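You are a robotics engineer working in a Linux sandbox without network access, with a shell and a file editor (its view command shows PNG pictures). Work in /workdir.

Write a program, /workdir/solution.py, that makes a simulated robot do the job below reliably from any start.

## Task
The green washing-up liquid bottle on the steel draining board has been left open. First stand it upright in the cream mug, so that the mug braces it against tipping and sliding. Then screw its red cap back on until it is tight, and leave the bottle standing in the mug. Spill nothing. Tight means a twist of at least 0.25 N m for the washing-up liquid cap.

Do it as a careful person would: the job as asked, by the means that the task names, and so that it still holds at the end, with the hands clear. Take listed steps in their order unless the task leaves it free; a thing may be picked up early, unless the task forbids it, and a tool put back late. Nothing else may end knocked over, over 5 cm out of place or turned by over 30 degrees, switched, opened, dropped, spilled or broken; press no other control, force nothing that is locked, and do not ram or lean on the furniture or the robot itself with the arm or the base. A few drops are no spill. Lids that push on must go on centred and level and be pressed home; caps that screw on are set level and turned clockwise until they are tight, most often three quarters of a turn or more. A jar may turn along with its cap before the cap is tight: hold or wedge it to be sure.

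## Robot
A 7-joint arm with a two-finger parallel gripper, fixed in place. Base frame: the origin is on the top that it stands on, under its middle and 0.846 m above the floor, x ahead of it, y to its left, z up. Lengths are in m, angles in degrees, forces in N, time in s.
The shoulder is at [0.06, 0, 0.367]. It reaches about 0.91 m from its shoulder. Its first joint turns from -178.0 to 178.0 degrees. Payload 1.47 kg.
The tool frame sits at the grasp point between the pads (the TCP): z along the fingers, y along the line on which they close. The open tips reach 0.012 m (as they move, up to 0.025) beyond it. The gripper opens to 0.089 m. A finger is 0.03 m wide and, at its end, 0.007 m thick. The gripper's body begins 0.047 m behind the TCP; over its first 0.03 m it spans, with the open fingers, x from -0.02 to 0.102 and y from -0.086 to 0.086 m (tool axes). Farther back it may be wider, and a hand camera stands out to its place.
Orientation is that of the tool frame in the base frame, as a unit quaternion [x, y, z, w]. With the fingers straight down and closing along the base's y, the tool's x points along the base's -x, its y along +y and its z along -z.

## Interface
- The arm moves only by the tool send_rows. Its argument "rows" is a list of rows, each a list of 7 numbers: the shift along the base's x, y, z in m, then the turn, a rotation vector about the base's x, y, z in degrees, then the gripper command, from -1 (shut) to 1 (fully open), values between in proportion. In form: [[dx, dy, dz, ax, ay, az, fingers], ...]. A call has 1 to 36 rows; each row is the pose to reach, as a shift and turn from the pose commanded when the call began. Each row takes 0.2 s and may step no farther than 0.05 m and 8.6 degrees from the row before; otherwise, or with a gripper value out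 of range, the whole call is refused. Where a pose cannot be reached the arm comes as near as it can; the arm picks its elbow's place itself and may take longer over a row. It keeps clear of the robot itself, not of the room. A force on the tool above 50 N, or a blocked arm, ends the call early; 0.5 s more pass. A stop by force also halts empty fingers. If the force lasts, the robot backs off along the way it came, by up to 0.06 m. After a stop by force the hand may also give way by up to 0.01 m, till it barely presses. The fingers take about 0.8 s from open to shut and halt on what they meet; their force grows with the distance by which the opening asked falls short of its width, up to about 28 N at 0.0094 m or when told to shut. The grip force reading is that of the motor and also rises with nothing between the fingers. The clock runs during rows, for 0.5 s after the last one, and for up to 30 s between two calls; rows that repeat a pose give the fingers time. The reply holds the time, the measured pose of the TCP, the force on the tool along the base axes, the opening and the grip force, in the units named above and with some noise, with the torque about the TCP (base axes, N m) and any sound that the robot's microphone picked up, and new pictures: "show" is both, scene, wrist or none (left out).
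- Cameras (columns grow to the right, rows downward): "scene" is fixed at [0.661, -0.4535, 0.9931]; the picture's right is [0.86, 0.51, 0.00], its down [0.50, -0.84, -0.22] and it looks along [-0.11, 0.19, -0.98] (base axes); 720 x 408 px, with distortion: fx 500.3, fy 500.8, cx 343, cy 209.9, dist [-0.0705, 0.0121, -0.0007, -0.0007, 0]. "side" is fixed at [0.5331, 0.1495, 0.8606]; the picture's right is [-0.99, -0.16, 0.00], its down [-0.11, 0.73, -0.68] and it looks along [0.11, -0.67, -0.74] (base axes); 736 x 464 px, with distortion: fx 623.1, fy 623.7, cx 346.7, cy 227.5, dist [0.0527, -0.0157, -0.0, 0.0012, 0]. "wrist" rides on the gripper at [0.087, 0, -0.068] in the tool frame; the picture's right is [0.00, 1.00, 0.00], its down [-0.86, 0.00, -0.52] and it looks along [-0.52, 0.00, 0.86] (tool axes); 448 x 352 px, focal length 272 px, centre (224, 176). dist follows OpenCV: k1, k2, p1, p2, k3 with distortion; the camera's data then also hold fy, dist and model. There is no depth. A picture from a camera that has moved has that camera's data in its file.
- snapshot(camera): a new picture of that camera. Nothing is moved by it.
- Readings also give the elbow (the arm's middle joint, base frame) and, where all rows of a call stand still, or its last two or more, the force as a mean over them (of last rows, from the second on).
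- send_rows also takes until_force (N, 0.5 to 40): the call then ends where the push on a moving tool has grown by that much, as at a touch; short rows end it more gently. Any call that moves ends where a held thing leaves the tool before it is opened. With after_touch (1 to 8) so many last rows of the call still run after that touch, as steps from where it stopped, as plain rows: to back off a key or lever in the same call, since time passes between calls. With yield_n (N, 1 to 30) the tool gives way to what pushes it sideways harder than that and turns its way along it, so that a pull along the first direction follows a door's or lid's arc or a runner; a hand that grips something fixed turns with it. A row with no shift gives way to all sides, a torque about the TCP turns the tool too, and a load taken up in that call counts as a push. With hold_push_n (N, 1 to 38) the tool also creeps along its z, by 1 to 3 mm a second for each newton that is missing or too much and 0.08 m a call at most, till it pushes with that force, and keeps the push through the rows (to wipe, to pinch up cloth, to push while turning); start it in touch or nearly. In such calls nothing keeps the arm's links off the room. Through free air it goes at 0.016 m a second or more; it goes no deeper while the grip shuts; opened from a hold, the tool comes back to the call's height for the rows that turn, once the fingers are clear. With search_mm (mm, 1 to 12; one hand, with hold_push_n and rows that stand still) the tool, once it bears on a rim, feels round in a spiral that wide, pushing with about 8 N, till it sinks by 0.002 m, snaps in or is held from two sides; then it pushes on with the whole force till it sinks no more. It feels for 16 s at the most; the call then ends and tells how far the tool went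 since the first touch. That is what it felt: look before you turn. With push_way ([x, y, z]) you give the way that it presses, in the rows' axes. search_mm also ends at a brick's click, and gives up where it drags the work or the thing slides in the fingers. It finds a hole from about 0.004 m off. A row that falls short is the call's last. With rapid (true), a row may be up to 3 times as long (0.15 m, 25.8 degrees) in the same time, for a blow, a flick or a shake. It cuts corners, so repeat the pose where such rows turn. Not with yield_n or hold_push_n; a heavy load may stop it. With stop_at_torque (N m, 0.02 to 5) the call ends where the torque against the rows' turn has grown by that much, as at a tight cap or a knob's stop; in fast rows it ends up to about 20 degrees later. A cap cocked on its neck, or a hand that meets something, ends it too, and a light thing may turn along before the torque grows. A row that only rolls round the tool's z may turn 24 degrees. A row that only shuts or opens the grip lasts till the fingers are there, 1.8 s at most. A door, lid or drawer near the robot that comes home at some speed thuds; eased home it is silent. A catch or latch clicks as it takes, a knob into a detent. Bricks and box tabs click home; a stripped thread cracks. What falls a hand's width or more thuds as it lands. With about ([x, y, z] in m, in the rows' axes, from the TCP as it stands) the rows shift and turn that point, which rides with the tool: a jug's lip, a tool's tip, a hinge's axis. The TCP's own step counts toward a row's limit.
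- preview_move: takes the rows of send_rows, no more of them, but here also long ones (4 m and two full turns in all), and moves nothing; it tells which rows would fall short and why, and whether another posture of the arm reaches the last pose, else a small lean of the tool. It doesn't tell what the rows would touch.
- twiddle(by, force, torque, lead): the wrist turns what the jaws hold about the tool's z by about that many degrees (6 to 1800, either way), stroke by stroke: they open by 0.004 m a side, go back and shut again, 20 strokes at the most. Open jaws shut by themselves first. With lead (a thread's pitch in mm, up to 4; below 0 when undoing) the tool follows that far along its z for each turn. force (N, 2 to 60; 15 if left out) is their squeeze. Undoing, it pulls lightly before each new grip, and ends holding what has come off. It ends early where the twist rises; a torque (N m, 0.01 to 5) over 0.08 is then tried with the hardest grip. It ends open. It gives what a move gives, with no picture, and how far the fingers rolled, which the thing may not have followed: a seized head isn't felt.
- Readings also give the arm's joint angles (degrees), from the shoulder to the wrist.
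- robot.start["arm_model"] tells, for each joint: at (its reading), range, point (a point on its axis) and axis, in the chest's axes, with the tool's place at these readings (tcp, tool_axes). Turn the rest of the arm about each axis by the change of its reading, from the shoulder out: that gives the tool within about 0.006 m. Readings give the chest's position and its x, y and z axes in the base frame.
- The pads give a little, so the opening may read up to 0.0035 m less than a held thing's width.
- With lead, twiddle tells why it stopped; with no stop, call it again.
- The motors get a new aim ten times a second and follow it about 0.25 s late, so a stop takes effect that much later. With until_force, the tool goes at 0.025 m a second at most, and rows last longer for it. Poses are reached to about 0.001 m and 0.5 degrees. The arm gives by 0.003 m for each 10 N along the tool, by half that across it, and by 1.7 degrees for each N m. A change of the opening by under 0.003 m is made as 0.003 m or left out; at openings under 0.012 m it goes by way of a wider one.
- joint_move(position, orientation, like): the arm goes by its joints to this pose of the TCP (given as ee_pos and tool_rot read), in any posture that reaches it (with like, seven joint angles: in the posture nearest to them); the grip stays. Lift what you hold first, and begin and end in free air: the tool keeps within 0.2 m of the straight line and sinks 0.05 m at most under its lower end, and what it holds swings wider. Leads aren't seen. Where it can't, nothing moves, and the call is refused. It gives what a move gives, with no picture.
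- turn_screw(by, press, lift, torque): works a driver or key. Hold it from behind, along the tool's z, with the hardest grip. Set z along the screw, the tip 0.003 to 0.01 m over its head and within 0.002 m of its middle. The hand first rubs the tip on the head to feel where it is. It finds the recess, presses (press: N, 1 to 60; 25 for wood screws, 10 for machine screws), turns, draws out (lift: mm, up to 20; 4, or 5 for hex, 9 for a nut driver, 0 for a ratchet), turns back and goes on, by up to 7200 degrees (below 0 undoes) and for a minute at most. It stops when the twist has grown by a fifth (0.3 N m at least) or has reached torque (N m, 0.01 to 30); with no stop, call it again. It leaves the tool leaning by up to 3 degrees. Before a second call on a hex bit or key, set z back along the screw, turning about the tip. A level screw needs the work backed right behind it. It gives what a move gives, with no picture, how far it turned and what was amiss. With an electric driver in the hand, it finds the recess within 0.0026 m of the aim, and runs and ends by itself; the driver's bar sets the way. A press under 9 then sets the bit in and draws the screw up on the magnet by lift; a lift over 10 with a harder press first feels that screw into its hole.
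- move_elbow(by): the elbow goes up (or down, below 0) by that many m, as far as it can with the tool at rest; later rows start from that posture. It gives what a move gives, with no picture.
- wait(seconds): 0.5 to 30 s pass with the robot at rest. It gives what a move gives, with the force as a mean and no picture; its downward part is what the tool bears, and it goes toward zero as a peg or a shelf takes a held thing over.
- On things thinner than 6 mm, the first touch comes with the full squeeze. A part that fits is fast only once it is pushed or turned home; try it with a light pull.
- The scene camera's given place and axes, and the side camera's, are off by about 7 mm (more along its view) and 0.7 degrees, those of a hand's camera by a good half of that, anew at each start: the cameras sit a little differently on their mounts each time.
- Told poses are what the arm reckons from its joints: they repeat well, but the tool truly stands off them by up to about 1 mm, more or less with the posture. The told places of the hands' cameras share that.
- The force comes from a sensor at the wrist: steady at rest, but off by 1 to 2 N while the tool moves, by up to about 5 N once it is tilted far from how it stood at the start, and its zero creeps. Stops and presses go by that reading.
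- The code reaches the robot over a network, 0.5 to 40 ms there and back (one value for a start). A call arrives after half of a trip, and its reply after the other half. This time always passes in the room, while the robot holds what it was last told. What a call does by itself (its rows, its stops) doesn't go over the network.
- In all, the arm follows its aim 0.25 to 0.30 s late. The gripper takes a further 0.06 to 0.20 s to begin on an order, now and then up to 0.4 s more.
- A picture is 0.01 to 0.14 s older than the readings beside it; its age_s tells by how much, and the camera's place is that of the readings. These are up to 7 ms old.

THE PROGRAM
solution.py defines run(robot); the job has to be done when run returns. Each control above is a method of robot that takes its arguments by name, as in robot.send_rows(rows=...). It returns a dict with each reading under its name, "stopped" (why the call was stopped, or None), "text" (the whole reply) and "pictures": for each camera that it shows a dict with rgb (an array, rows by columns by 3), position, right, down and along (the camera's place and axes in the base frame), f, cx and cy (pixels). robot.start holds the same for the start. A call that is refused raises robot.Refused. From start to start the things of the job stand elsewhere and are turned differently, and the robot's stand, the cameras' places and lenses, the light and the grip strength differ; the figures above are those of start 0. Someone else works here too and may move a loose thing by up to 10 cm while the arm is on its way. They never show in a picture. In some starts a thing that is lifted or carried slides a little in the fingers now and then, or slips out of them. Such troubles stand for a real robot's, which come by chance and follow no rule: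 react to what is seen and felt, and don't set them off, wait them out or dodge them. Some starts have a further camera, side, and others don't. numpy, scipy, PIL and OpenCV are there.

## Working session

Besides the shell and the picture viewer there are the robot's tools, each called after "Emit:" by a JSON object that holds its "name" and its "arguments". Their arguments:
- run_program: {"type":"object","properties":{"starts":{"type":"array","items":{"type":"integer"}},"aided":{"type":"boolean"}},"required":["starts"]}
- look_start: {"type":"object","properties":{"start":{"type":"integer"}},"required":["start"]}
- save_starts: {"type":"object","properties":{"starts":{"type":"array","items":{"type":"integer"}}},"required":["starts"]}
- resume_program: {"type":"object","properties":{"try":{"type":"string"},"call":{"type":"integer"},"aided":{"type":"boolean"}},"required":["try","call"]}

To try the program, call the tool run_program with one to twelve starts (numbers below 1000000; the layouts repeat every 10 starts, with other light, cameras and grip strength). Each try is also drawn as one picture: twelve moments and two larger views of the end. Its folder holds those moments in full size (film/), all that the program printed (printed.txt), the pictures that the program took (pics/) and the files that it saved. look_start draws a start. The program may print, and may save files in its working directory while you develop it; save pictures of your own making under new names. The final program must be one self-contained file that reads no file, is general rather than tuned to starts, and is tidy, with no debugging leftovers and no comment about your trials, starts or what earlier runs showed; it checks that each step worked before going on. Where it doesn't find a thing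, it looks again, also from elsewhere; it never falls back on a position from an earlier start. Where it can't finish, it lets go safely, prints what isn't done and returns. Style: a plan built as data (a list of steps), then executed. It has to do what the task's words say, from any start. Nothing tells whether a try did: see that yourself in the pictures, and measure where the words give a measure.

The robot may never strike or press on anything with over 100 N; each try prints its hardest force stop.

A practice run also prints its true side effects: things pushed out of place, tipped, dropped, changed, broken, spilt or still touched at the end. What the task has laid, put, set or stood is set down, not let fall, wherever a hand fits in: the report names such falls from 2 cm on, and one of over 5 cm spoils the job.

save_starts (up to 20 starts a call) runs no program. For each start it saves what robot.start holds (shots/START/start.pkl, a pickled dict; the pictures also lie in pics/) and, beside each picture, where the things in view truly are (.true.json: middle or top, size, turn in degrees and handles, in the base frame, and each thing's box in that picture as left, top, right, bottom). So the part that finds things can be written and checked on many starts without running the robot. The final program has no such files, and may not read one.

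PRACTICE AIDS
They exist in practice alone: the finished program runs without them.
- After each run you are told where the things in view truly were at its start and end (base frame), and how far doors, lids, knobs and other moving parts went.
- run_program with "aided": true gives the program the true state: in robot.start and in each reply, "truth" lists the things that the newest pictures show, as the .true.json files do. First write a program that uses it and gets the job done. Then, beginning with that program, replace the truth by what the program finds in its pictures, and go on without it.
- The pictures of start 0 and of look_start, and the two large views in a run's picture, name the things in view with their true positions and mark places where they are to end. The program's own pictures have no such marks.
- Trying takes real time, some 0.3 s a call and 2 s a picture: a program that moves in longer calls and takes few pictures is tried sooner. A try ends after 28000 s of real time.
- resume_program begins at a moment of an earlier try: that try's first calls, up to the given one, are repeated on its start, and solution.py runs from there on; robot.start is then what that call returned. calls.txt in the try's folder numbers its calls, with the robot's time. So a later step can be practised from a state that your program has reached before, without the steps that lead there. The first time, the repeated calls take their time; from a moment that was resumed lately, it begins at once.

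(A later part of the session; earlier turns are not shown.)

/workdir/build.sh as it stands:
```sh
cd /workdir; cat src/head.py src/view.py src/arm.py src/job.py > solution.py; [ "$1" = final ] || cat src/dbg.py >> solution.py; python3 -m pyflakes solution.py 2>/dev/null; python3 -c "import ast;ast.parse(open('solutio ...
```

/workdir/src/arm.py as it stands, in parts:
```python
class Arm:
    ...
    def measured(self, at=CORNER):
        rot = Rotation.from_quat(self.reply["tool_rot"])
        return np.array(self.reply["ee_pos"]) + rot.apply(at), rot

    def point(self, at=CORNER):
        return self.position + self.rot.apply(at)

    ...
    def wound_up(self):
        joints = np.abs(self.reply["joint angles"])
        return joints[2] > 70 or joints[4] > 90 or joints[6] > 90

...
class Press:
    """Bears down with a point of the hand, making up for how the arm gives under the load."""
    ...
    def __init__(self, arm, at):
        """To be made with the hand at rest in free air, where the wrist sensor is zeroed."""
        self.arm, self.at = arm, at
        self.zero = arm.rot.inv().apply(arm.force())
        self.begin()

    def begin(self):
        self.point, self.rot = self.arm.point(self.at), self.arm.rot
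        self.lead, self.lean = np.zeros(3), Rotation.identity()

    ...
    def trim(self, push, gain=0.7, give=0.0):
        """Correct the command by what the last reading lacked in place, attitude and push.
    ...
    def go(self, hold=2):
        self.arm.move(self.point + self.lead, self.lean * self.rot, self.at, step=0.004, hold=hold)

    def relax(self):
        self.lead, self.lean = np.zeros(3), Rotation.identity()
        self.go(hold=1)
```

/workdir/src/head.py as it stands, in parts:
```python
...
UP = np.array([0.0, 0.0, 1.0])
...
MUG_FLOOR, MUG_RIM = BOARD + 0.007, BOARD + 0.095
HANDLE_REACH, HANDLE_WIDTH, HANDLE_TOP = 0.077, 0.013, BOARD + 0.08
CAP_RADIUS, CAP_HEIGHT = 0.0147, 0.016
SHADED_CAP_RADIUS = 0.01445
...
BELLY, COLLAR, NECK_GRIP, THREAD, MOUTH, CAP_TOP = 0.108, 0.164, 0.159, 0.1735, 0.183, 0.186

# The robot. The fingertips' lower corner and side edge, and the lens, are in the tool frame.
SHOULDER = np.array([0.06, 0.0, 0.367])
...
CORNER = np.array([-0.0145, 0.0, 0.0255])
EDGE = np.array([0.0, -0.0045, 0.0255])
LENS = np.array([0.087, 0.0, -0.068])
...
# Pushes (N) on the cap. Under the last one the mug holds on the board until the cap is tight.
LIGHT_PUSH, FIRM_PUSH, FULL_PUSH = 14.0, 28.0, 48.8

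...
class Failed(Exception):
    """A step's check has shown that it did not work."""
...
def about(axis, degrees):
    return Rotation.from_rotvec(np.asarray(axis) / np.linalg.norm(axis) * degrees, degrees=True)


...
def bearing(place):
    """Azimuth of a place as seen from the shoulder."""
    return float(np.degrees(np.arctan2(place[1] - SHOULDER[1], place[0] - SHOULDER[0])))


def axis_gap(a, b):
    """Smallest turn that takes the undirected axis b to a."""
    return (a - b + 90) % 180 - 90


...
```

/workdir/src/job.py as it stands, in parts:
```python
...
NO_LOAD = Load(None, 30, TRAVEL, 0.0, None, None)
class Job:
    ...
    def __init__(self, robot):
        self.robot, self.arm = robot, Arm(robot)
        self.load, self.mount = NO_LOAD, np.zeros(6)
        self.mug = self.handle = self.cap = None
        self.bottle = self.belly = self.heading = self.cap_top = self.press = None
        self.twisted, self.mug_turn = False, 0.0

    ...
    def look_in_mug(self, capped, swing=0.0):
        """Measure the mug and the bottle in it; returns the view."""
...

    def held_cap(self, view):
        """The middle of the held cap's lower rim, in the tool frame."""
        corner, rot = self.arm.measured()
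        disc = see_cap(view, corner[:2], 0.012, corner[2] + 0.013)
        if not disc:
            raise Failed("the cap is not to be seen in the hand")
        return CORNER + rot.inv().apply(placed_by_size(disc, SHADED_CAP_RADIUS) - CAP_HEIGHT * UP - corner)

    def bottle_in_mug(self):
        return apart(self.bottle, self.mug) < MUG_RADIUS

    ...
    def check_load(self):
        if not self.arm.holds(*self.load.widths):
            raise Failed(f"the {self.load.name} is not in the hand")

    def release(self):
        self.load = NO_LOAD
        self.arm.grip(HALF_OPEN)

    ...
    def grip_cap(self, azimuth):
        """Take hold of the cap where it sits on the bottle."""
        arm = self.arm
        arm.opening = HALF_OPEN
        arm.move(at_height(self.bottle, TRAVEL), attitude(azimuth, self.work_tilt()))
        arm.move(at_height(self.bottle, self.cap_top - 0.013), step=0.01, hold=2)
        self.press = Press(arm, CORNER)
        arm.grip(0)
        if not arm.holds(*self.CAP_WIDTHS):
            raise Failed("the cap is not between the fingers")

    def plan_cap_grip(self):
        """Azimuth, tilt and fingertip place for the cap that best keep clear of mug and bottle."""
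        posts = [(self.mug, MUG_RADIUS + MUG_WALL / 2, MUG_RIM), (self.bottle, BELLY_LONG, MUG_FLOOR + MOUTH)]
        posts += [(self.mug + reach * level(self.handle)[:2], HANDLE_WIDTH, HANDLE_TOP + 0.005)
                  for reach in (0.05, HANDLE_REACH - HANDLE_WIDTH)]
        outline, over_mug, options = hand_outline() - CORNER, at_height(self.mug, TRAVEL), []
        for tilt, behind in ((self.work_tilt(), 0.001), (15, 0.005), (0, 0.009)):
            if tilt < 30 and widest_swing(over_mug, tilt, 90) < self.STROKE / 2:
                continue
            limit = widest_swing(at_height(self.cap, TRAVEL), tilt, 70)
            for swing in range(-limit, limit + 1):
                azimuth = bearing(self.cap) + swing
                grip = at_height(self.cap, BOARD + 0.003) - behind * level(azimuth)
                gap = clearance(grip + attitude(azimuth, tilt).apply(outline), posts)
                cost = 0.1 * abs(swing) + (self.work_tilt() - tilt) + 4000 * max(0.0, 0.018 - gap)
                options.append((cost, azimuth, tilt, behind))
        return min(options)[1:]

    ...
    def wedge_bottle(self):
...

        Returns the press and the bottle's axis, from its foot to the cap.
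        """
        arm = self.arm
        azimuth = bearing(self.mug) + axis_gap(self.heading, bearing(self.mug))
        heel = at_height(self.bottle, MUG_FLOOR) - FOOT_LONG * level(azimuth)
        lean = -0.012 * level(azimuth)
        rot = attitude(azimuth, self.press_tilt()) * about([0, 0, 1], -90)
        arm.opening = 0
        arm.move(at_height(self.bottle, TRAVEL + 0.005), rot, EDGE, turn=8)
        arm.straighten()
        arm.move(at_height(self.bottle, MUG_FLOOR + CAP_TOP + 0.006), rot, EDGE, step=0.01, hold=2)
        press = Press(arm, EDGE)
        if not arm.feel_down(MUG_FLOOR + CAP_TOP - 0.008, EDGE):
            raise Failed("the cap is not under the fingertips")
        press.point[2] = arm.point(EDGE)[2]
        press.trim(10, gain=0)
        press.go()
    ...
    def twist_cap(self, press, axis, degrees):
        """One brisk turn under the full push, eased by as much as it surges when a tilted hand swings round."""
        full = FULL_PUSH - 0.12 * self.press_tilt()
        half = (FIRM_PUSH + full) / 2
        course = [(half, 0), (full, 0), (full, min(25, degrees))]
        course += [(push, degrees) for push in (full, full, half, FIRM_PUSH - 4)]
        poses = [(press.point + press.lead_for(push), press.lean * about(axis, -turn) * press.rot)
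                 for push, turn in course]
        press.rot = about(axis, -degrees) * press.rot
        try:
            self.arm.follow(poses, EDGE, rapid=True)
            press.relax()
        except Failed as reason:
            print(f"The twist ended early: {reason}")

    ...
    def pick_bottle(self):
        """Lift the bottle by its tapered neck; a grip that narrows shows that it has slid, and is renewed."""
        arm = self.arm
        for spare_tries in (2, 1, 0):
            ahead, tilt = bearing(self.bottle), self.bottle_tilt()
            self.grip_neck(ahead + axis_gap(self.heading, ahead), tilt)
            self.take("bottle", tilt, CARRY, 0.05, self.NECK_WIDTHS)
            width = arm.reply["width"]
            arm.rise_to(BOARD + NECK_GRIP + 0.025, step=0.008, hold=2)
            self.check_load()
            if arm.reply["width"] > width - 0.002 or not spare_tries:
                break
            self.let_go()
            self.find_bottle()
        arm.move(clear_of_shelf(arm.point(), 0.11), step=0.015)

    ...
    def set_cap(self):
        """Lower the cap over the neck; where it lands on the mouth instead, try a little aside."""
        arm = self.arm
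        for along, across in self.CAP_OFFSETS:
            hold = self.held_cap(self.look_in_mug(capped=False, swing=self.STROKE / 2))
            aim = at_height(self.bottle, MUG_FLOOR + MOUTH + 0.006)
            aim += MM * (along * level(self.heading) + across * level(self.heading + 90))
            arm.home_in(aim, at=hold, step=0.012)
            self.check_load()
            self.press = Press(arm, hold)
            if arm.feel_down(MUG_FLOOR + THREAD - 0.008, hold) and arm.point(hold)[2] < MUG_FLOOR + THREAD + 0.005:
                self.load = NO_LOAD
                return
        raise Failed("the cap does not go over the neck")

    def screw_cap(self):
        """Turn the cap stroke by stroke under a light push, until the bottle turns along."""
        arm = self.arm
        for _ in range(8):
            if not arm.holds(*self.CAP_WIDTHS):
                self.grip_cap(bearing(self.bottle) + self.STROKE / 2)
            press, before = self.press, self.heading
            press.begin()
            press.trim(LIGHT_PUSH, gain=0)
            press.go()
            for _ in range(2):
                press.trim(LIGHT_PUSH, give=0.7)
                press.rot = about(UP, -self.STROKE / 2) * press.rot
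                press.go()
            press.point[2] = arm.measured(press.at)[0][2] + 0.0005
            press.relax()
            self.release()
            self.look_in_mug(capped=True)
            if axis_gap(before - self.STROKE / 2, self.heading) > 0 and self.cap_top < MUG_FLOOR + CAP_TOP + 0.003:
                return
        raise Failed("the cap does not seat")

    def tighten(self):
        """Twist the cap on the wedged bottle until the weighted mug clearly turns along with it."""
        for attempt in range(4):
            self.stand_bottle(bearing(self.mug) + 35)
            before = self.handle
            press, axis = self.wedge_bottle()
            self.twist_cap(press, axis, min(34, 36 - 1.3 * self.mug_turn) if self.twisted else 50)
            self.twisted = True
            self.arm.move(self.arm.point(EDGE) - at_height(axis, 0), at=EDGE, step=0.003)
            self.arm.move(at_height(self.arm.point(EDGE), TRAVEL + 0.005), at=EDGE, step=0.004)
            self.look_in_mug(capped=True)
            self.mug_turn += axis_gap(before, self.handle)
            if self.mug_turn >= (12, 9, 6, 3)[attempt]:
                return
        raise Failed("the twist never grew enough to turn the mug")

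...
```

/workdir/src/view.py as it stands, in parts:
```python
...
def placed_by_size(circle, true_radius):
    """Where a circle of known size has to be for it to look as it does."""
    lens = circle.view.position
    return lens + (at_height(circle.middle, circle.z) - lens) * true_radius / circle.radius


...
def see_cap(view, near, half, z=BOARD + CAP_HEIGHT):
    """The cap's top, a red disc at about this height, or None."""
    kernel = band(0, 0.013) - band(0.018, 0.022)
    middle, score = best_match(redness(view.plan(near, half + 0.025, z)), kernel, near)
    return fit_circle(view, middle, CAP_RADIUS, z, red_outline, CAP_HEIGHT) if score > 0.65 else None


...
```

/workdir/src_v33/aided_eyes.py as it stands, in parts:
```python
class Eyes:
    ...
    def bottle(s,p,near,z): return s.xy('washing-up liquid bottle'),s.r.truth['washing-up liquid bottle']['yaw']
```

View /workdir/v/held.png

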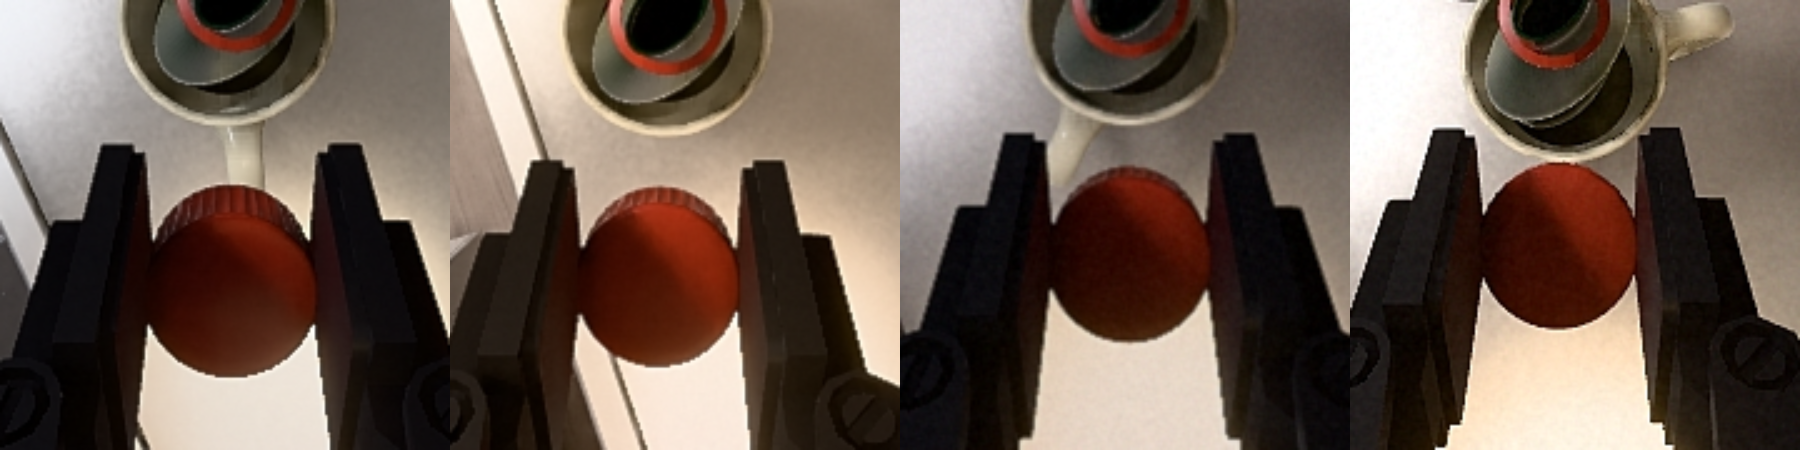

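```bash
cd /workdir && python3 - <<'E'
s=open('src/job.py').read()
def swap(s,name,new):
    a=s.index("    def %s("%name); b=s.index("\n    def ",a+5)
    return s[:a]+new+s[b:]
s=s.replace("        arm.opening = 0\n","        arm.opening = 2 * EDGE[1]\n")
s=s.replace("width - 0.002 or","width - 0.001 or")
s=swap(s,'held_cap','''    def held_cap(self, view):
        """The middle of the held cap's lower rim, in the tool frame."""
        self.check_load()
        corner, rot = self.arm.measured()
        disc = see_cap(view, corner[:2], 0.012, corner[2] + CAP_GRIP)
        top = disc and placed_by_size(disc, SHADED_CAP_RADIUS)
        if not disc or abs(top[2] - disc.z) > 0.006:
            raise Failed("the cap has shifted in the hand")
        return CORNER + rot.inv().apply(top - CAP_HEIGHT * UP - corner)
''')
s=s.replace("self.cap_top - 0.013","self.cap_top - CAP_GRIP").replace("BOARD + 0.003","BOARD + CAP_HEIGHT - CAP_GRIP")
s=s.replace("""            self.press = Press(arm, hold)
""","").replace("""MUG_FLOOR + THREAD + 0.005:
                self.load = NO_LOAD
""","""MUG_FLOOR + THREAD + 0.005:
                self.release()
""")
s=s.replace('''        """Take hold of the cap where it sits on the bottle."""''','''        """Take hold of the cap where it sits on the bottle; returns a press that starts from there."""''').replace("""        self.press = Press(arm, CORNER)
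""","""        press = Press(arm, CORNER)
""").replace("""            raise Failed("the cap is not between the fingers")
""","""            raise Failed("the cap is not between the fingers")
        return press
""").replace(" = self.press = None"," = None")
s=swap(s,'screw_cap','''    def screw_cap(self):
        """Turn the cap stroke by stroke under a light push, until the bottle turns along."""
        self.look_in_mug(capped=True)
        for _ in range(8):
            press, before = self.grip_cap(bearing(self.bottle) + self.STROKE / 2), self.heading
            press.trim(LIGHT_PUSH, gain=0)
            press.go()
            for _ in range(2):
                press.trim(LIGHT_PUSH, give=0.7)
                press.rot = about(UP, -self.STROKE / 2) * press.rot
                press.go()
            press.point[2] = self.arm.measured()[0][2] + 0.0005
            press.relax()
            self.release()
            self.look_in_mug(capped=True)
            if axis_gap(before - self.STROKE / 2, self.heading) > 0 and self.cap_top < MUG_FLOOR + CAP_TOP + 0.003:
                return
        raise Failed("the cap does not seat")
''')
s=s.replace("min(34, 36 - 1.3 * self.mug_turn) if self.twisted else 50","27 - self.mug_turn if self.twisted else 44").replace("(12, 9, 6, 3)","(9, 7, 5, 3)")
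s=s.replace("(full, min(25, degrees))","(full, degrees if degrees <= 25 else degrees / 2)").replace("27 - self.mug_turn if","min(25, 28 - self.mug_turn) if")
open('src/job.py','w').write(s)
s=open('src/head.py').read()
s=s.replace("14.0, 28.0, 48.8","14.0, 25.0, 48.5").replace("EDGE = np.array([0.0, -0.0045, 0.0255])","EDGE = np.array([0.0, 0.013, 0.025])")
s=s.replace("CAP_RADIUS, CAP_HEIGHT = 0.0147, 0.016","CAP_RADIUS, CAP_HEIGHT, CAP_GRIP = 0.0147, 0.016, 0.013")
s=s.replace("The fingertips' lower corner and side edge, and the lens,","The fingertips' lower corner, the end edge of one pad and the lens")
open('src/head.py','w').write(s)
s=open('src/arm.py').read()
s=s.replace("joints[6] > 90","joints[6] > 120").replace("""        self.begin()

    def begin(self):
        self.point, self.rot = self.arm.point(self.at), self.arm.rot
""","""        self.point, self.rot = arm.point(at), arm.rot
""")
open('src/arm.py','w').write(s)
E
sh build.sh
```

```text
895 solution.py
```

Emit:
{"name": "run_program", "arguments": {"starts": [50,58,60,61,62,63,64,65,66,67,68,69], "aided": true}}

```text
start 50: the program ran to its end; ended at 213 s after 112 calls; force stops 0; side effects: none; picture: runs/058_start50/film.png
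truly, at the start (base frame, m): washing-up liquid bottle middle [0.733, -0.46, 0.143], turned -173.0 degrees; china mug top [0.7, -0.247, 0.059], turned -152.0 degrees
truly, at the end (base frame, m): washing-up liquid bottle middle [0.696, -0.264, 0.15], turned -37.0 degrees; washing-up liquid cap middle [0.696, -0.264, 0.237], turned 92.0 degrees; mug middle [0.684, -0.258, 0.099], turned -171.0 degrees
Could not calibrate the hand camera on the mug's rim: a pose was out of reach
The bottle stands in the mug with its cap tight.

start 58: the program ran to its end; ended at 218 s after 114 calls; force stops 0; side effects: none; picture: runs/058_start58/film.png
truly, at the start (base frame, m): washing-up liquid bottle middle [0.641, -0.24, 0.143], turned 11.0 degrees; china mug top [0.718, -0.18, 0.059], turned 31.0 degrees
truly, at the end (base frame, m): washing-up liquid bottle middle [0.716, -0.197, 0.15], turned 155.0 degrees; washing-up liquid cap middle [0.716, -0.197, 0.237], turned 99.0 degrees; mug middle [0.737, -0.183, 0.099], turned 14.0 degrees
truly, parts that move: cold tap spout turns from 0 (shut) to 60 (open) degrees: 0 at the start, 0 to 0 on the way, 0 at the end; pedal bin lid turns from 0 (shut) to 75 (open) degrees: -0 at the start, -0 to -0 on the way, -0 at the end
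Could not calibrate the hand camera on the mug's rim: a pose was out of reach
The bottle stands in the mug with its cap tight.

start 60: the program ran to its end; ended at 268 s after 139 calls; force stops 0; side effects: none; picture: runs/058_start60/film.png
truly, at the start (base frame, m): washing-up liquid bottle middle [0.733, -0.46, 0.143], turned -173.0 degrees; china mug top [0.7, -0.247, 0.059], turned -152.0 degrees
truly, at the end (base frame, m): washing-up liquid bottle middle [0.695, -0.265, 0.15], turned -31.0 degrees; washing-up liquid cap middle [0.695, -0.265, 0.237], turned 101.0 degrees; mug middle [0.682, -0.259, 0.099], turned -172.0 degrees
Could not calibrate the hand camera on the mug's rim: a pose was out of reach
Could not calibrate the hand camera on the mug's rim: a pose was out of reach
The bottle stands in the mug with its cap tight.

start 61: the program ran to its end; ended at 202 s after 104 calls; force stops 0; side effects: none; picture: runs/058_start61/film.png
truly, at the start (base frame, m): washing-up liquid bottle middle [0.757, -0.431, 0.143], turned -177.0 degrees; china mug top [0.706, -0.178, 0.059], turned 69.0 degrees; mug middle [0.712, -0.161, 0.099], turned 69.0 degrees
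truly, at the end (base frame, m): washing-up liquid bottle middle [0.703, -0.19, 0.15], turned -25.0 degrees; washing-up liquid cap middle [0.703, -0.19, 0.237], turned 95.0 degrees; mug middle [0.717, -0.167, 0.099], turned 57.0 degrees
The twist ended early: stopped in row 4: the held thing left the tool; the commanded pose is now the measured one
The bottle stands in the mug with its cap tight.

start 62: the program ran to its end; ended at 204 s after 102 calls; force stops 0; side effects: none; picture: runs/058_start62/film.png
truly, at the start (base frame, m): washing-up liquid bottle middle [0.614, -0.235, 0.143], turned 144.0 degrees; china mug top [0.792, -0.206, 0.059], turned -179.0 degrees
truly, at the end (base frame, m): washing-up liquid bottle middle [0.788, -0.222, 0.15], turned -33.0 degrees; china mug top [0.794, -0.214, 0.059], turned 163.0 degrees; washing-up liquid cap middle [0.788, -0.222, 0.237], turned 88.0 degrees; mug middle [0.777, -0.208, 0.099], turned 163.0 degrees
truly, parts that move: cold tap spout turns from 0 (shut) to 60 (open) degrees: 0 at the start, 0 to 0 on the way, 0 at the end
The bottle stands in the mug with its cap tight.

start 63: the program ran to its end; ended at 229 s after 119 calls; force stops 0; side effects: none; picture: runs/058_start63/film.png
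truly, at the start (base frame, m): washing-up liquid bottle middle [0.811, -0.323, 0.143], turned 90.0 degrees; china mug top [0.638, -0.242, 0.059], turned 166.0 degrees
truly, at the end (base frame, m): washing-up liquid bottle middle [0.632, -0.256, 0.15], turned -38.0 degrees; china mug top [0.638, -0.248, 0.059], turned 150.0 degrees; washing-up liquid cap middle [0.632, -0.256, 0.237], turned 84.0 degrees; mug middle [0.623, -0.239, 0.099], turned 150.0 degrees
truly, parts that move: cold tap spout turns from 0 (shut) to 60 (open) degrees: 0 at the start, 0 to 0 on the way, 0 at the end; cold tap lever turns from 0 (shut) to 60 (open) degrees: -0 at the start, -0 to -0 on the way, -0 at the end
The bottle stands in the mug with its cap tight.

start 64: the program ran to its end; ended at 227 s after 114 calls; force stops 0; side effects: none; picture: runs/058_start64/film.png
truly, at the start (base frame, m): washing-up liquid bottle middle [0.742, -0.437, 0.143], turned 58.0 degrees; china mug top [0.754, -0.209, 0.059], turned 145.0 degrees
truly, at the end (base frame, m): washing-up liquid bottle middle [0.752, -0.226, 0.15], turned -29.0 degrees; washing-up liquid cap middle [0.752, -0.226, 0.237], turned 89.0 degrees; mug middle [0.747, -0.202, 0.099], turned 124.0 degrees
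truly, parts that move: cold tap spout turns from 0 (shut) to 60 (open) degrees: 0 at the start, 0 to 0 on the way, 0 at the end; pedal bin lid turns from 0 (shut) to 75 (open) degrees: -0 at the start, -0 to -0 on the way, -0 at the end
Could not calibrate the hand camera on the mug's rim: a pose was out of reach
The bottle stands in the mug with its cap tight.

start 65: the program ran to its end; ended at 209 s after 105 calls; force stops 0; side effects: none; picture: runs/058_start65/film.png
truly, at the start (base frame, m): washing-up liquid bottle middle [0.66, -0.39, 0.143], turned 26.0 degrees; china mug top [0.824, -0.17, 0.059], turned -44.0 degrees
truly, at the end (base frame, m): washing-up liquid bottle middle [0.824, -0.186, 0.15], turned 162.0 degrees; washing-up liquid cap middle [0.824, -0.186, 0.237], turned 99.0 degrees; mug middle [0.836, -0.192, 0.099], turned -60.0 degrees
truly, parts that move: cold tap spout turns from 0 (shut) to 60 (open) degrees: 0 at the start, 0 to 0 on the way, 0 at the end; cold tap lever turns from 0 (shut) to 60 (open) degrees: -0 at the start, -0 to -0 on the way, -0 at the end
The bottle stands in the mug with its cap tight.

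start 66: the program ran to its end; ended at 208 s after 103 calls; force stops 0; side effects: none; picture: runs/058_start66/film.png
truly, at the start (base frame, m): washing-up liquid bottle middle [0.795, -0.409, 0.143], turned 156.0 degrees; china mug top [0.634, -0.247, 0.059], turned -67.0 degrees
truly, at the end (base frame, m): washing-up liquid bottle middle [0.629, -0.261, 0.15], turned -39.0 degrees; china mug top [0.635, -0.253, 0.059], turned -82.0 degrees; washing-up liquid cap middle [0.629, -0.261, 0.237], turned 64.0 degrees; mug middle [0.638, -0.271, 0.099], turned -82.0 degrees
truly, parts that move: cold tap lever turns from 0 (shut) to 60 (open) degrees: -0 at the start, -0 to -0 on the way, -0 at the end; cold tap spout turns from 0 (shut) to 60 (open) degrees: 0 at the start, 0 to 0 on the way, 0 at the end; pedal bin lid turns from 0 (shut) to 75 (open) degrees: -0 at the start, -0 to -0 on the way, -0 at the end
The bottle stands in the mug with its cap tight.

start 67: the program ran to its end; ended at 218 s after 112 calls; force stops 0; side effects: none; picture: runs/058_start67/film.png
truly, at the start (base frame, m): washing-up liquid bottle middle [0.648, -0.507, 0.143], turned 50.0 degrees; china mug top [0.648, -0.274, 0.059], turned 74.0 degrees
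truly, at the end (base frame, m): washing-up liquid bottle middle [0.643, -0.289, 0.15], turned 137.0 degrees; china mug top [0.65, -0.281, 0.059], turned 57.0 degrees; washing-up liquid cap middle [0.643, -0.289, 0.237], turned 39.0 degrees; mug middle [0.659, -0.266, 0.099], turned 57.0 degrees
The bottle stands in the mug with its cap tight.

start 68: the program ran to its end; ended at 243 s after 125 calls; force stops 1, the hardest at 50 N; side effects: none; picture: runs/058_start68/film.png
truly, at the start (base frame, m): washing-up liquid bottle middle [0.641, -0.24, 0.143], turned 11.0 degrees; china mug top [0.718, -0.18, 0.059], turned 31.0 degrees
truly, at the end (base frame, m): washing-up liquid bottle middle [0.716, -0.194, 0.15], turned 163.0 degrees; washing-up liquid cap middle [0.716, -0.194, 0.237], turned 114.0 degrees; mug middle [0.735, -0.179, 0.099], turned 21.0 degrees
truly, parts that move: cold tap spout turns from 0 (shut) to 60 (open) degrees: 0 at the start, 0 to 0 on the way, 0 at the end; pedal bin lid turns from 0 (shut) to 75 (open) degrees: -0 at the start, -0 to -0 on the way, -0 at the end
The twist ended early: stopped in row 5: the force on the tool passed its limit at 50 N (the readings are from after the stop); the commanded pose is now the measured one
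The bottle stands in the mug with its cap tight.

start 69: the program ran to its end; ended at 215 s after 111 calls; force stops 0; side effects: none; picture: runs/058_start69/film.png
truly, at the start (base frame, m): washing-up liquid bottle middle [0.707, -0.379, 0.143], turned -109.0 degrees; china mug top [0.674, -0.209, 0.059], turned 108.0 degrees; mug middle [0.668, -0.192, 0.099], turned 108.0 degrees; washing-up liquid cap middle [0.629, -0.332, 0.06], turned 135.0 degrees
truly, at the end (base frame, m): washing-up liquid bottle middle [0.67, -0.223, 0.15], turned 148.0 degrees; china mug top [0.675, -0.215, 0.059], turned 91.0 degrees; washing-up liquid cap middle [0.67, -0.223, 0.237], turned 76.0 degrees; mug middle [0.675, -0.197, 0.099], turned 91.0 degrees
The bottle stands in the mug with its cap tight.
```

```bash
cd /workdir && python3 rounds.py 58; python3 summ.py 58 2>&1| cut -c1-400
```

```text
58.50 [107] off -0.2,-1.0 jamB-26 251>271 B-23 M-19 F24.4>22.3 
58.58 [109] off -2.2,-0.3 jamB-24 249>269 B-21 M-17 F25.2>21.6 
58.60 [110] off -1.0,0.3 jamB-26 253>258 B-5 M-1 F24.9>0.3 
      [134] off -2.2,-0.5 jamB-29 258>268 B-15 M-12 F24.6>21.3 
58.61 [99] off -1.3,-0.6 jamB-25 251>270 B-21 M-12 F24.4>4.1 
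58.62 [96] off -1.3,-0.6 jamB-26 254>270 B-26 M-17 F24.8>22.1 
58.63 [114] off -1.9,0.4 jamB-26 252>268 B-25 M-15 F25.1>22.0 
58.64 [109] off -2.2,-0.2 jamB-24 252>269 B-26 M-21 F24.8>21.0 
58.65 [98] off -1.7,-1.4 jamB-23 250>271 B-19 M-16 F24.6>22.9 
58.66 [98] off -1.0,0.2 jamB-27 253>271 B-25 M-15 F25.1>22.9 
58.67 [107] off 0.0,0.0 jamB-26 253>271 B-26 M-16 F24.5>20.7 
58.68 [97] off -1.6,-1.6 jamB-24 253>254 B-6 M-2 F25.2>0.0 
      [121] off -2.2,-0.3 jamB-25 255>261 B-11 M-8 F24.2>-1.9 r5@50
58.69 [106] off -0.7,1.2 jamB-29 251>271 B-19 M-17 F25.4>21.8 
58.50 calls 113 turned 247.0 270.0 mugturn -19.0 btilt 0 off [-6, -9] 1:OOR; 23:B slid [2, -1, -4] t1; 26:B slid [1, 0, -2] t0
58.58 calls 115 turned 247.0 269.0 mugturn -17.0 btilt 0 off [-4, -10] 1:OOR; 16:B slid [2, 0, -4] t1
58.60 calls 140 turned 248.0 269.0 mugturn -20.0 btilt 0 off [-5, -8] 1:OOR; 3:OOR; 25:B slid [1, -1, -5] t1
58.61 calls 105 turned 247.0 270.0 mugturn -12.0 btilt 0 off [-4, -8] 101:tighten C moved [21, -17, 0] t7; 102:tighten C moved [-16, 13, -1] t1
58.62 calls 103 turned 248.0 270.0 mugturn -18.0 btilt 0 off [-4, -15] 
58.63 calls 120 turned 246.0 268.0 mugturn -16.0 btilt 0 off [-6, -8] 117:tighten C moved [-18, 0, 0] t2
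58.64 calls 115 turned 249.0 269.0 mugturn -21.0 btilt 0 off [-5, -9] 1:OOR
58.65 calls 106 turned 249.0 270.0 mugturn -16.0 btilt 0 off [-3, -10] 
58.66 calls 104 turned 248.0 271.0 mugturn -15.0 btilt 0 off [-6, -8] 
58.67 calls 113 turned 250.0 270.0 mugturn -17.0 btilt 0 off [-7, -8] 21:B slid [2, -1, -5] t2
58.68 calls 126 turned 248.0 262.0 mugturn -10.0 btilt 0 off [-2, -9] 122:tighten C moved [3, -29, 0] t5
58.69 calls 112 turned 247.0 271.0 mugturn -17.0 btilt 0 off [-5, -8] 21:B slid [1, -1, -4] t1
```

```bash
cd /workdir && cat build.sh && wc -l src/*.py && cat src/head.py src/arm.py
```

```text
cd /workdir; cat src/head.py src/view.py src/arm.py src/job.py > solution.py; [ "$1" = final ] || cat src/dbg.py >> solution.py; python3 -m pyflakes solution.py 2>/dev/null; python3 -c "import ast;ast.parse(open('solution.py').read())"; wc -l solution.py
   10 src/aided_eyes.py
  130 src/arm.py
   26 src/dbg.py
   29 src/exp.py
   55 src/exp2.py
  131 src/head.py
  419 src/job.py
  189 src/view.py
  989 total
"""Stand the washing-up liquid bottle in the mug and screw its cap on tight."""
from collections import Counter, namedtuple

import numpy as np
from scipy import ndimage
from scipy.optimize import least_squares
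from scipy.signal import fftconvolve
from scipy.spatial.transform import Rotation

MM = 0.001
UP = np.array([0.0, 0.0, 1.0])

# The draining board, and the front edge of the shelf above it (m, base frame).
BOARD = 0.052
BOARD_MIDDLE, BOARD_HALF = np.array([0.72, -0.32]), 0.32
SHELF_WAY, SHELF_EDGE = np.array([0.707, -0.707, 0.0]), 0.898

# Sizes of the things.
MUG_RADIUS, MUG_WALL = 0.0378, 0.0035
MUG_FLOOR, MUG_RIM = BOARD + 0.007, BOARD + 0.095
HANDLE_REACH, HANDLE_WIDTH, HANDLE_TOP = 0.077, 0.013, BOARD + 0.08
CAP_RADIUS, CAP_HEIGHT, CAP_GRIP = 0.0147, 0.016, 0.013
SHADED_CAP_RADIUS = 0.01445
COLLAR_RADIUS = 0.015
BELLY_LONG, BELLY_SHORT, FOOT_LONG = 0.0313, 0.0193, 0.022

# Heights on the bottle, above its foot.
BELLY, COLLAR, NECK_GRIP, THREAD, MOUTH, CAP_TOP = 0.108, 0.164, 0.159, 0.1735, 0.183, 0.186

# The robot. The fingertips' lower corner, the end edge of one pad and the lens are in the tool frame.
SHOULDER = np.array([0.06, 0.0, 0.367])
TCP = np.zeros(3)
CORNER = np.array([-0.0145, 0.0, 0.0255])
EDGE = np.array([0.0, 0.013, 0.025])
LENS = np.array([0.087, 0.0, -0.068])
FULLY_OPEN, HALF_OPEN = 0.089, 0.046
TRAVEL = MUG_FLOOR + CAP_TOP + 0.02
CARRY = MUG_RIM + NECK_GRIP + 0.028
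ASIDE = np.array([0.66, 0.03])

# Pushes (N) on the cap. Under the last one the mug holds on the board until the cap is tight.
LIGHT_PUSH, FIRM_PUSH, FULL_PUSH = 14.0, 25.0, 48.5

SPOKES = np.array([(np.cos(angle), np.sin(angle)) for angle in np.radians(range(0, 360, 4))])
SPOKE_PITCH = 0.1 * MM

Circle = namedtuple("Circle", "middle radius z view")


class Failed(Exception):
    """A step's check has shown that it did not work."""


# ---------------------------------------------------------------- geometry

def level(azimuth):
    return np.array([np.cos(np.radians(azimuth)), np.sin(np.radians(azimuth)), 0.0])


def about(axis, degrees):
    return Rotation.from_rotvec(np.asarray(axis) / np.linalg.norm(axis) * degrees, degrees=True)


def at_height(place, z):
    return np.array([place[0], place[1], z])


def apart(a, b):
    return float(np.hypot(a[0] - b[0], a[1] - b[1]))


def bearing(place):
    """Azimuth of a place as seen from the shoulder."""
    return float(np.degrees(np.arctan2(place[1] - SHOULDER[1], place[0] - SHOULDER[0])))


def axis_gap(a, b):
    """Smallest turn that takes the undirected axis b to a."""
    return (a - b + 90) % 180 - 90


def attitude(azimuth, tilt):
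    """Fingers down and leaning out along the azimuth, the hand camera on top."""
    return about(UP, azimuth) * about([0, 1, 0], -tilt) * about([1, 0, 0], 180)


def reachable(point, rot, at=CORNER):
    """Whether the wrist stays within the stretch of the upper arm and forearm."""
    x, y, z = rot.inv().apply(SHOULDER - point) + at
    return np.hypot(np.hypot(x, y) - 0.076, z + 0.246) < 0.625


def within_reach(point, rot, at=CORNER):
    """The point, drawn in towards the robot as far as its reach demands."""
    while not reachable(point, rot, at):
        point = point - 0.005 * level(bearing(point))
    return point


def least_tilt(point, swing, tilts=(30, 38, 45, 52)):
    """The least of the tilts at which the hand reaches a point with this swing to either side."""
    return next((tilt for tilt in tilts if reachable(point, attitude(bearing(point) + swing, tilt))), 60)


def widest_swing(point, tilt, limit):
    return max((swing for swing in range(limit + 1) if reachable(point, attitude(bearing(point) + swing, tilt))),
               default=0)


def clear_of_shelf(point, margin, way=SHELF_WAY):
    """The point, drawn back against a way until it lies the margin in front of the shelf."""
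    excess = max(0.0, point @ SHELF_WAY - SHELF_EDGE + margin)
    return point - way * excess / max(0.7, way @ SHELF_WAY)


def hand_outline():
    """Points on the half-open fingers, the gripper's body and the camera (tool frame)."""
    boxes = [((-0.016, 0.016), 0.035, (-0.01, 0.026)), ((-0.02, 0.02), 0.07, (-0.075, -0.01)),
             ((-0.042, 0.042), 0.06, (-0.28, -0.075)), ((0.04, 0.125), 0.025, (-0.12, -0.055))]
    return np.array([(x, y, z) for xs, half, zs in boxes for x in np.linspace(*xs, 4)
                     for y in np.linspace(-half, half, 7) for z in np.linspace(*zs, 7)])


def clearance(points, posts):
    """Least gap between points and upright posts, each given as (place, radius, top)."""
    return min(np.maximum(np.linalg.norm(points[:, :2] - place, axis=1) - radius, points[:, 2] - top).min()
               for place, radius, top in posts)


# ---------------------------------------------------------------- seeing

class Arm:
    """Moves a chosen point of the hand and keeps track of the commanded pose."""

    def __init__(self, robot):
        self.robot = robot
        self.reply = robot.start
        self.opening = FULLY_OPEN
        self.position, self.rot = self.measured(TCP)

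    def measured(self, at=CORNER):
        rot = Rotation.from_quat(self.reply["tool_rot"])
        return np.array(self.reply["ee_pos"]) + rot.apply(at), rot

    def point(self, at=CORNER):
        return self.position + self.rot.apply(at)

    def force(self):
        return np.array(self.reply.get("mean force", self.reply["ft_force"]))

    def holds(self, narrowest, widest):
        return self.opening == 0 and narrowest < self.reply["width"] < widest

    def follow(self, poses, at=CORNER, hold=0, **options):
        """One call through (point, rotation) poses; returns whether a stop that was asked for ended it."""
        rows = []
        for point, rot in poses + poses[-1:] * hold:
            shift = point - rot.apply(at) - self.position
            turn = (rot * self.rot.inv()).as_rotvec(degrees=True)
            rows.append([*shift.tolist(), *turn.tolist(), 2 * self.opening / FULLY_OPEN - 1])
        self.reply = self.robot.send_rows(rows=rows, **options)
        stopped = self.reply["stopped"]
        self.position, self.rot = self.measured(TCP) if stopped else (point - rot.apply(at), rot)
        if stopped and "asked" not in stopped:
            raise Failed(stopped)
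        if "out of reach" in self.reply["text"] and apart(self.measured(TCP)[0], self.position) > 0.003:
            raise Failed("a pose was out of reach")
        return bool(stopped)

    def move(self, point, rot=None, at=CORNER, step=0.03, turn=7.0, **options):
        """Straight move in rows of about the given step (m) and turn (degrees)."""
        start = self.point(at)
        swing = np.zeros(3) if rot is None else (rot * self.rot.inv()).as_rotvec(degrees=True)
        needed = max(np.linalg.norm(point - start) / step, np.linalg.norm(swing) / turn)
        count = int(np.clip(np.ceil(needed), 1, 33))
        poses = [(start + share * (point - start), Rotation.from_rotvec(share * swing, degrees=True) * self.rot)
                 for share in np.arange(1, count + 1) / count]
        return self.follow(poses, at, **options)

    def home_in(self, point, rot=None, at=CORNER, **options):
        """Move, then take out what the arm's own reading still lacks."""
        self.move(point, rot, at, hold=1, **options)
        self.move(2 * point - self.measured(at)[0], at=at, hold=2)

    def rise_to(self, z, step=0.02, **options):
        if self.point()[2] < z - MM:
            self.move(within_reach(at_height(self.point(), z), self.rot), step=step, **options)

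    def feel_down(self, z, at=CORNER, force=2.0, step=0.001):
        """Lower towards a height until something is touched; returns whether it was."""
        return self.move(at_height(self.point(at), z), at=at, step=step, until_force=force)

    def grip(self, opening):
        self.opening = opening
        self.move(self.point(), hold=2)

    def straighten(self):
        """Bring the elbow back up if it has drifted to one side; the tool stays where it is."""
        joints = self.reply["joint angles"]
        if abs(joints[2]) > 25 and joints[1] > 12:
            self.reply = self.robot.move_elbow(by=0.1)

    def wound_up(self):
        joints = np.abs(self.reply["joint angles"])
        return joints[2] > 70 or joints[4] > 90 or joints[6] > 120

    def unwind(self):
        """Go aside and take up a posture with the elbow up and the wrist mid-range."""
        place, azimuth = at_height(ASIDE, 0.35) - 0.05 * level(bearing(ASIDE)), bearing(ASIDE)
        rot = attitude(azimuth, 20)
        self.move(within_reach(place, self.rot, TCP), at=TCP)
        self.reply = self.robot.joint_move(position=place.tolist(), orientation=rot.as_quat().tolist(),
                                           like=[azimuth, 5, 0, 115, 0, 40, 0])
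        self.position, self.rot = self.measured(TCP) if self.reply["stopped"] else (place, rot)


class Press:
    """Bears down with a point of the hand, making up for how the arm gives under the load."""

    STIFFNESS = 1000.0
    OUTWARD_GIVE = 0.27

    def __init__(self, arm, at):
        """To be made with the hand at rest in free air, where the wrist sensor is zeroed."""
        self.arm, self.at = arm, at
        self.zero = arm.rot.inv().apply(arm.force())
        self.point, self.rot = arm.point(at), arm.rot
        self.lead, self.lean = np.zeros(3), Rotation.identity()

    def force(self):
        return self.arm.force() - self.rot.apply(self.zero)

    def push(self):
        return self.force()[2]

    def way(self):
        return -UP - self.OUTWARD_GIVE * level(bearing(self.point))

    def lead_for(self, push):
        """The lead that gives a push, going by the stiffness that the present one shows."""
        sunk = self.arm.measured(self.at)[0][2] - self.arm.point(self.at)[2]
        return self.lead + self.way() * sunk * (push / self.push() - 1)

    def trim(self, push, gain=0.7, give=0.0):
        """Correct the command by what the last reading lacked in place, attitude and push.

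        With give, the hand also yields by that share to what pushes it sideways.
        """
        (point, rot), force = self.arm.measured(self.at), self.force()
        self.lead = self.lead + at_height(gain * (self.point - point) + give * force / self.STIFFNESS, 0)
        self.lead = self.lead + self.way() * (push - force[2]) / self.STIFFNESS
        self.lean = Rotation.from_rotvec(gain * (self.rot * rot.inv()).as_rotvec()) * self.lean

    def go(self, hold=2):
        self.arm.move(self.point + self.lead, self.lean * self.rot, self.at, step=0.004, hold=hold)

    def relax(self):
        self.lead, self.lean = np.zeros(3), Rotation.identity()
        self.go(hold=1)
```

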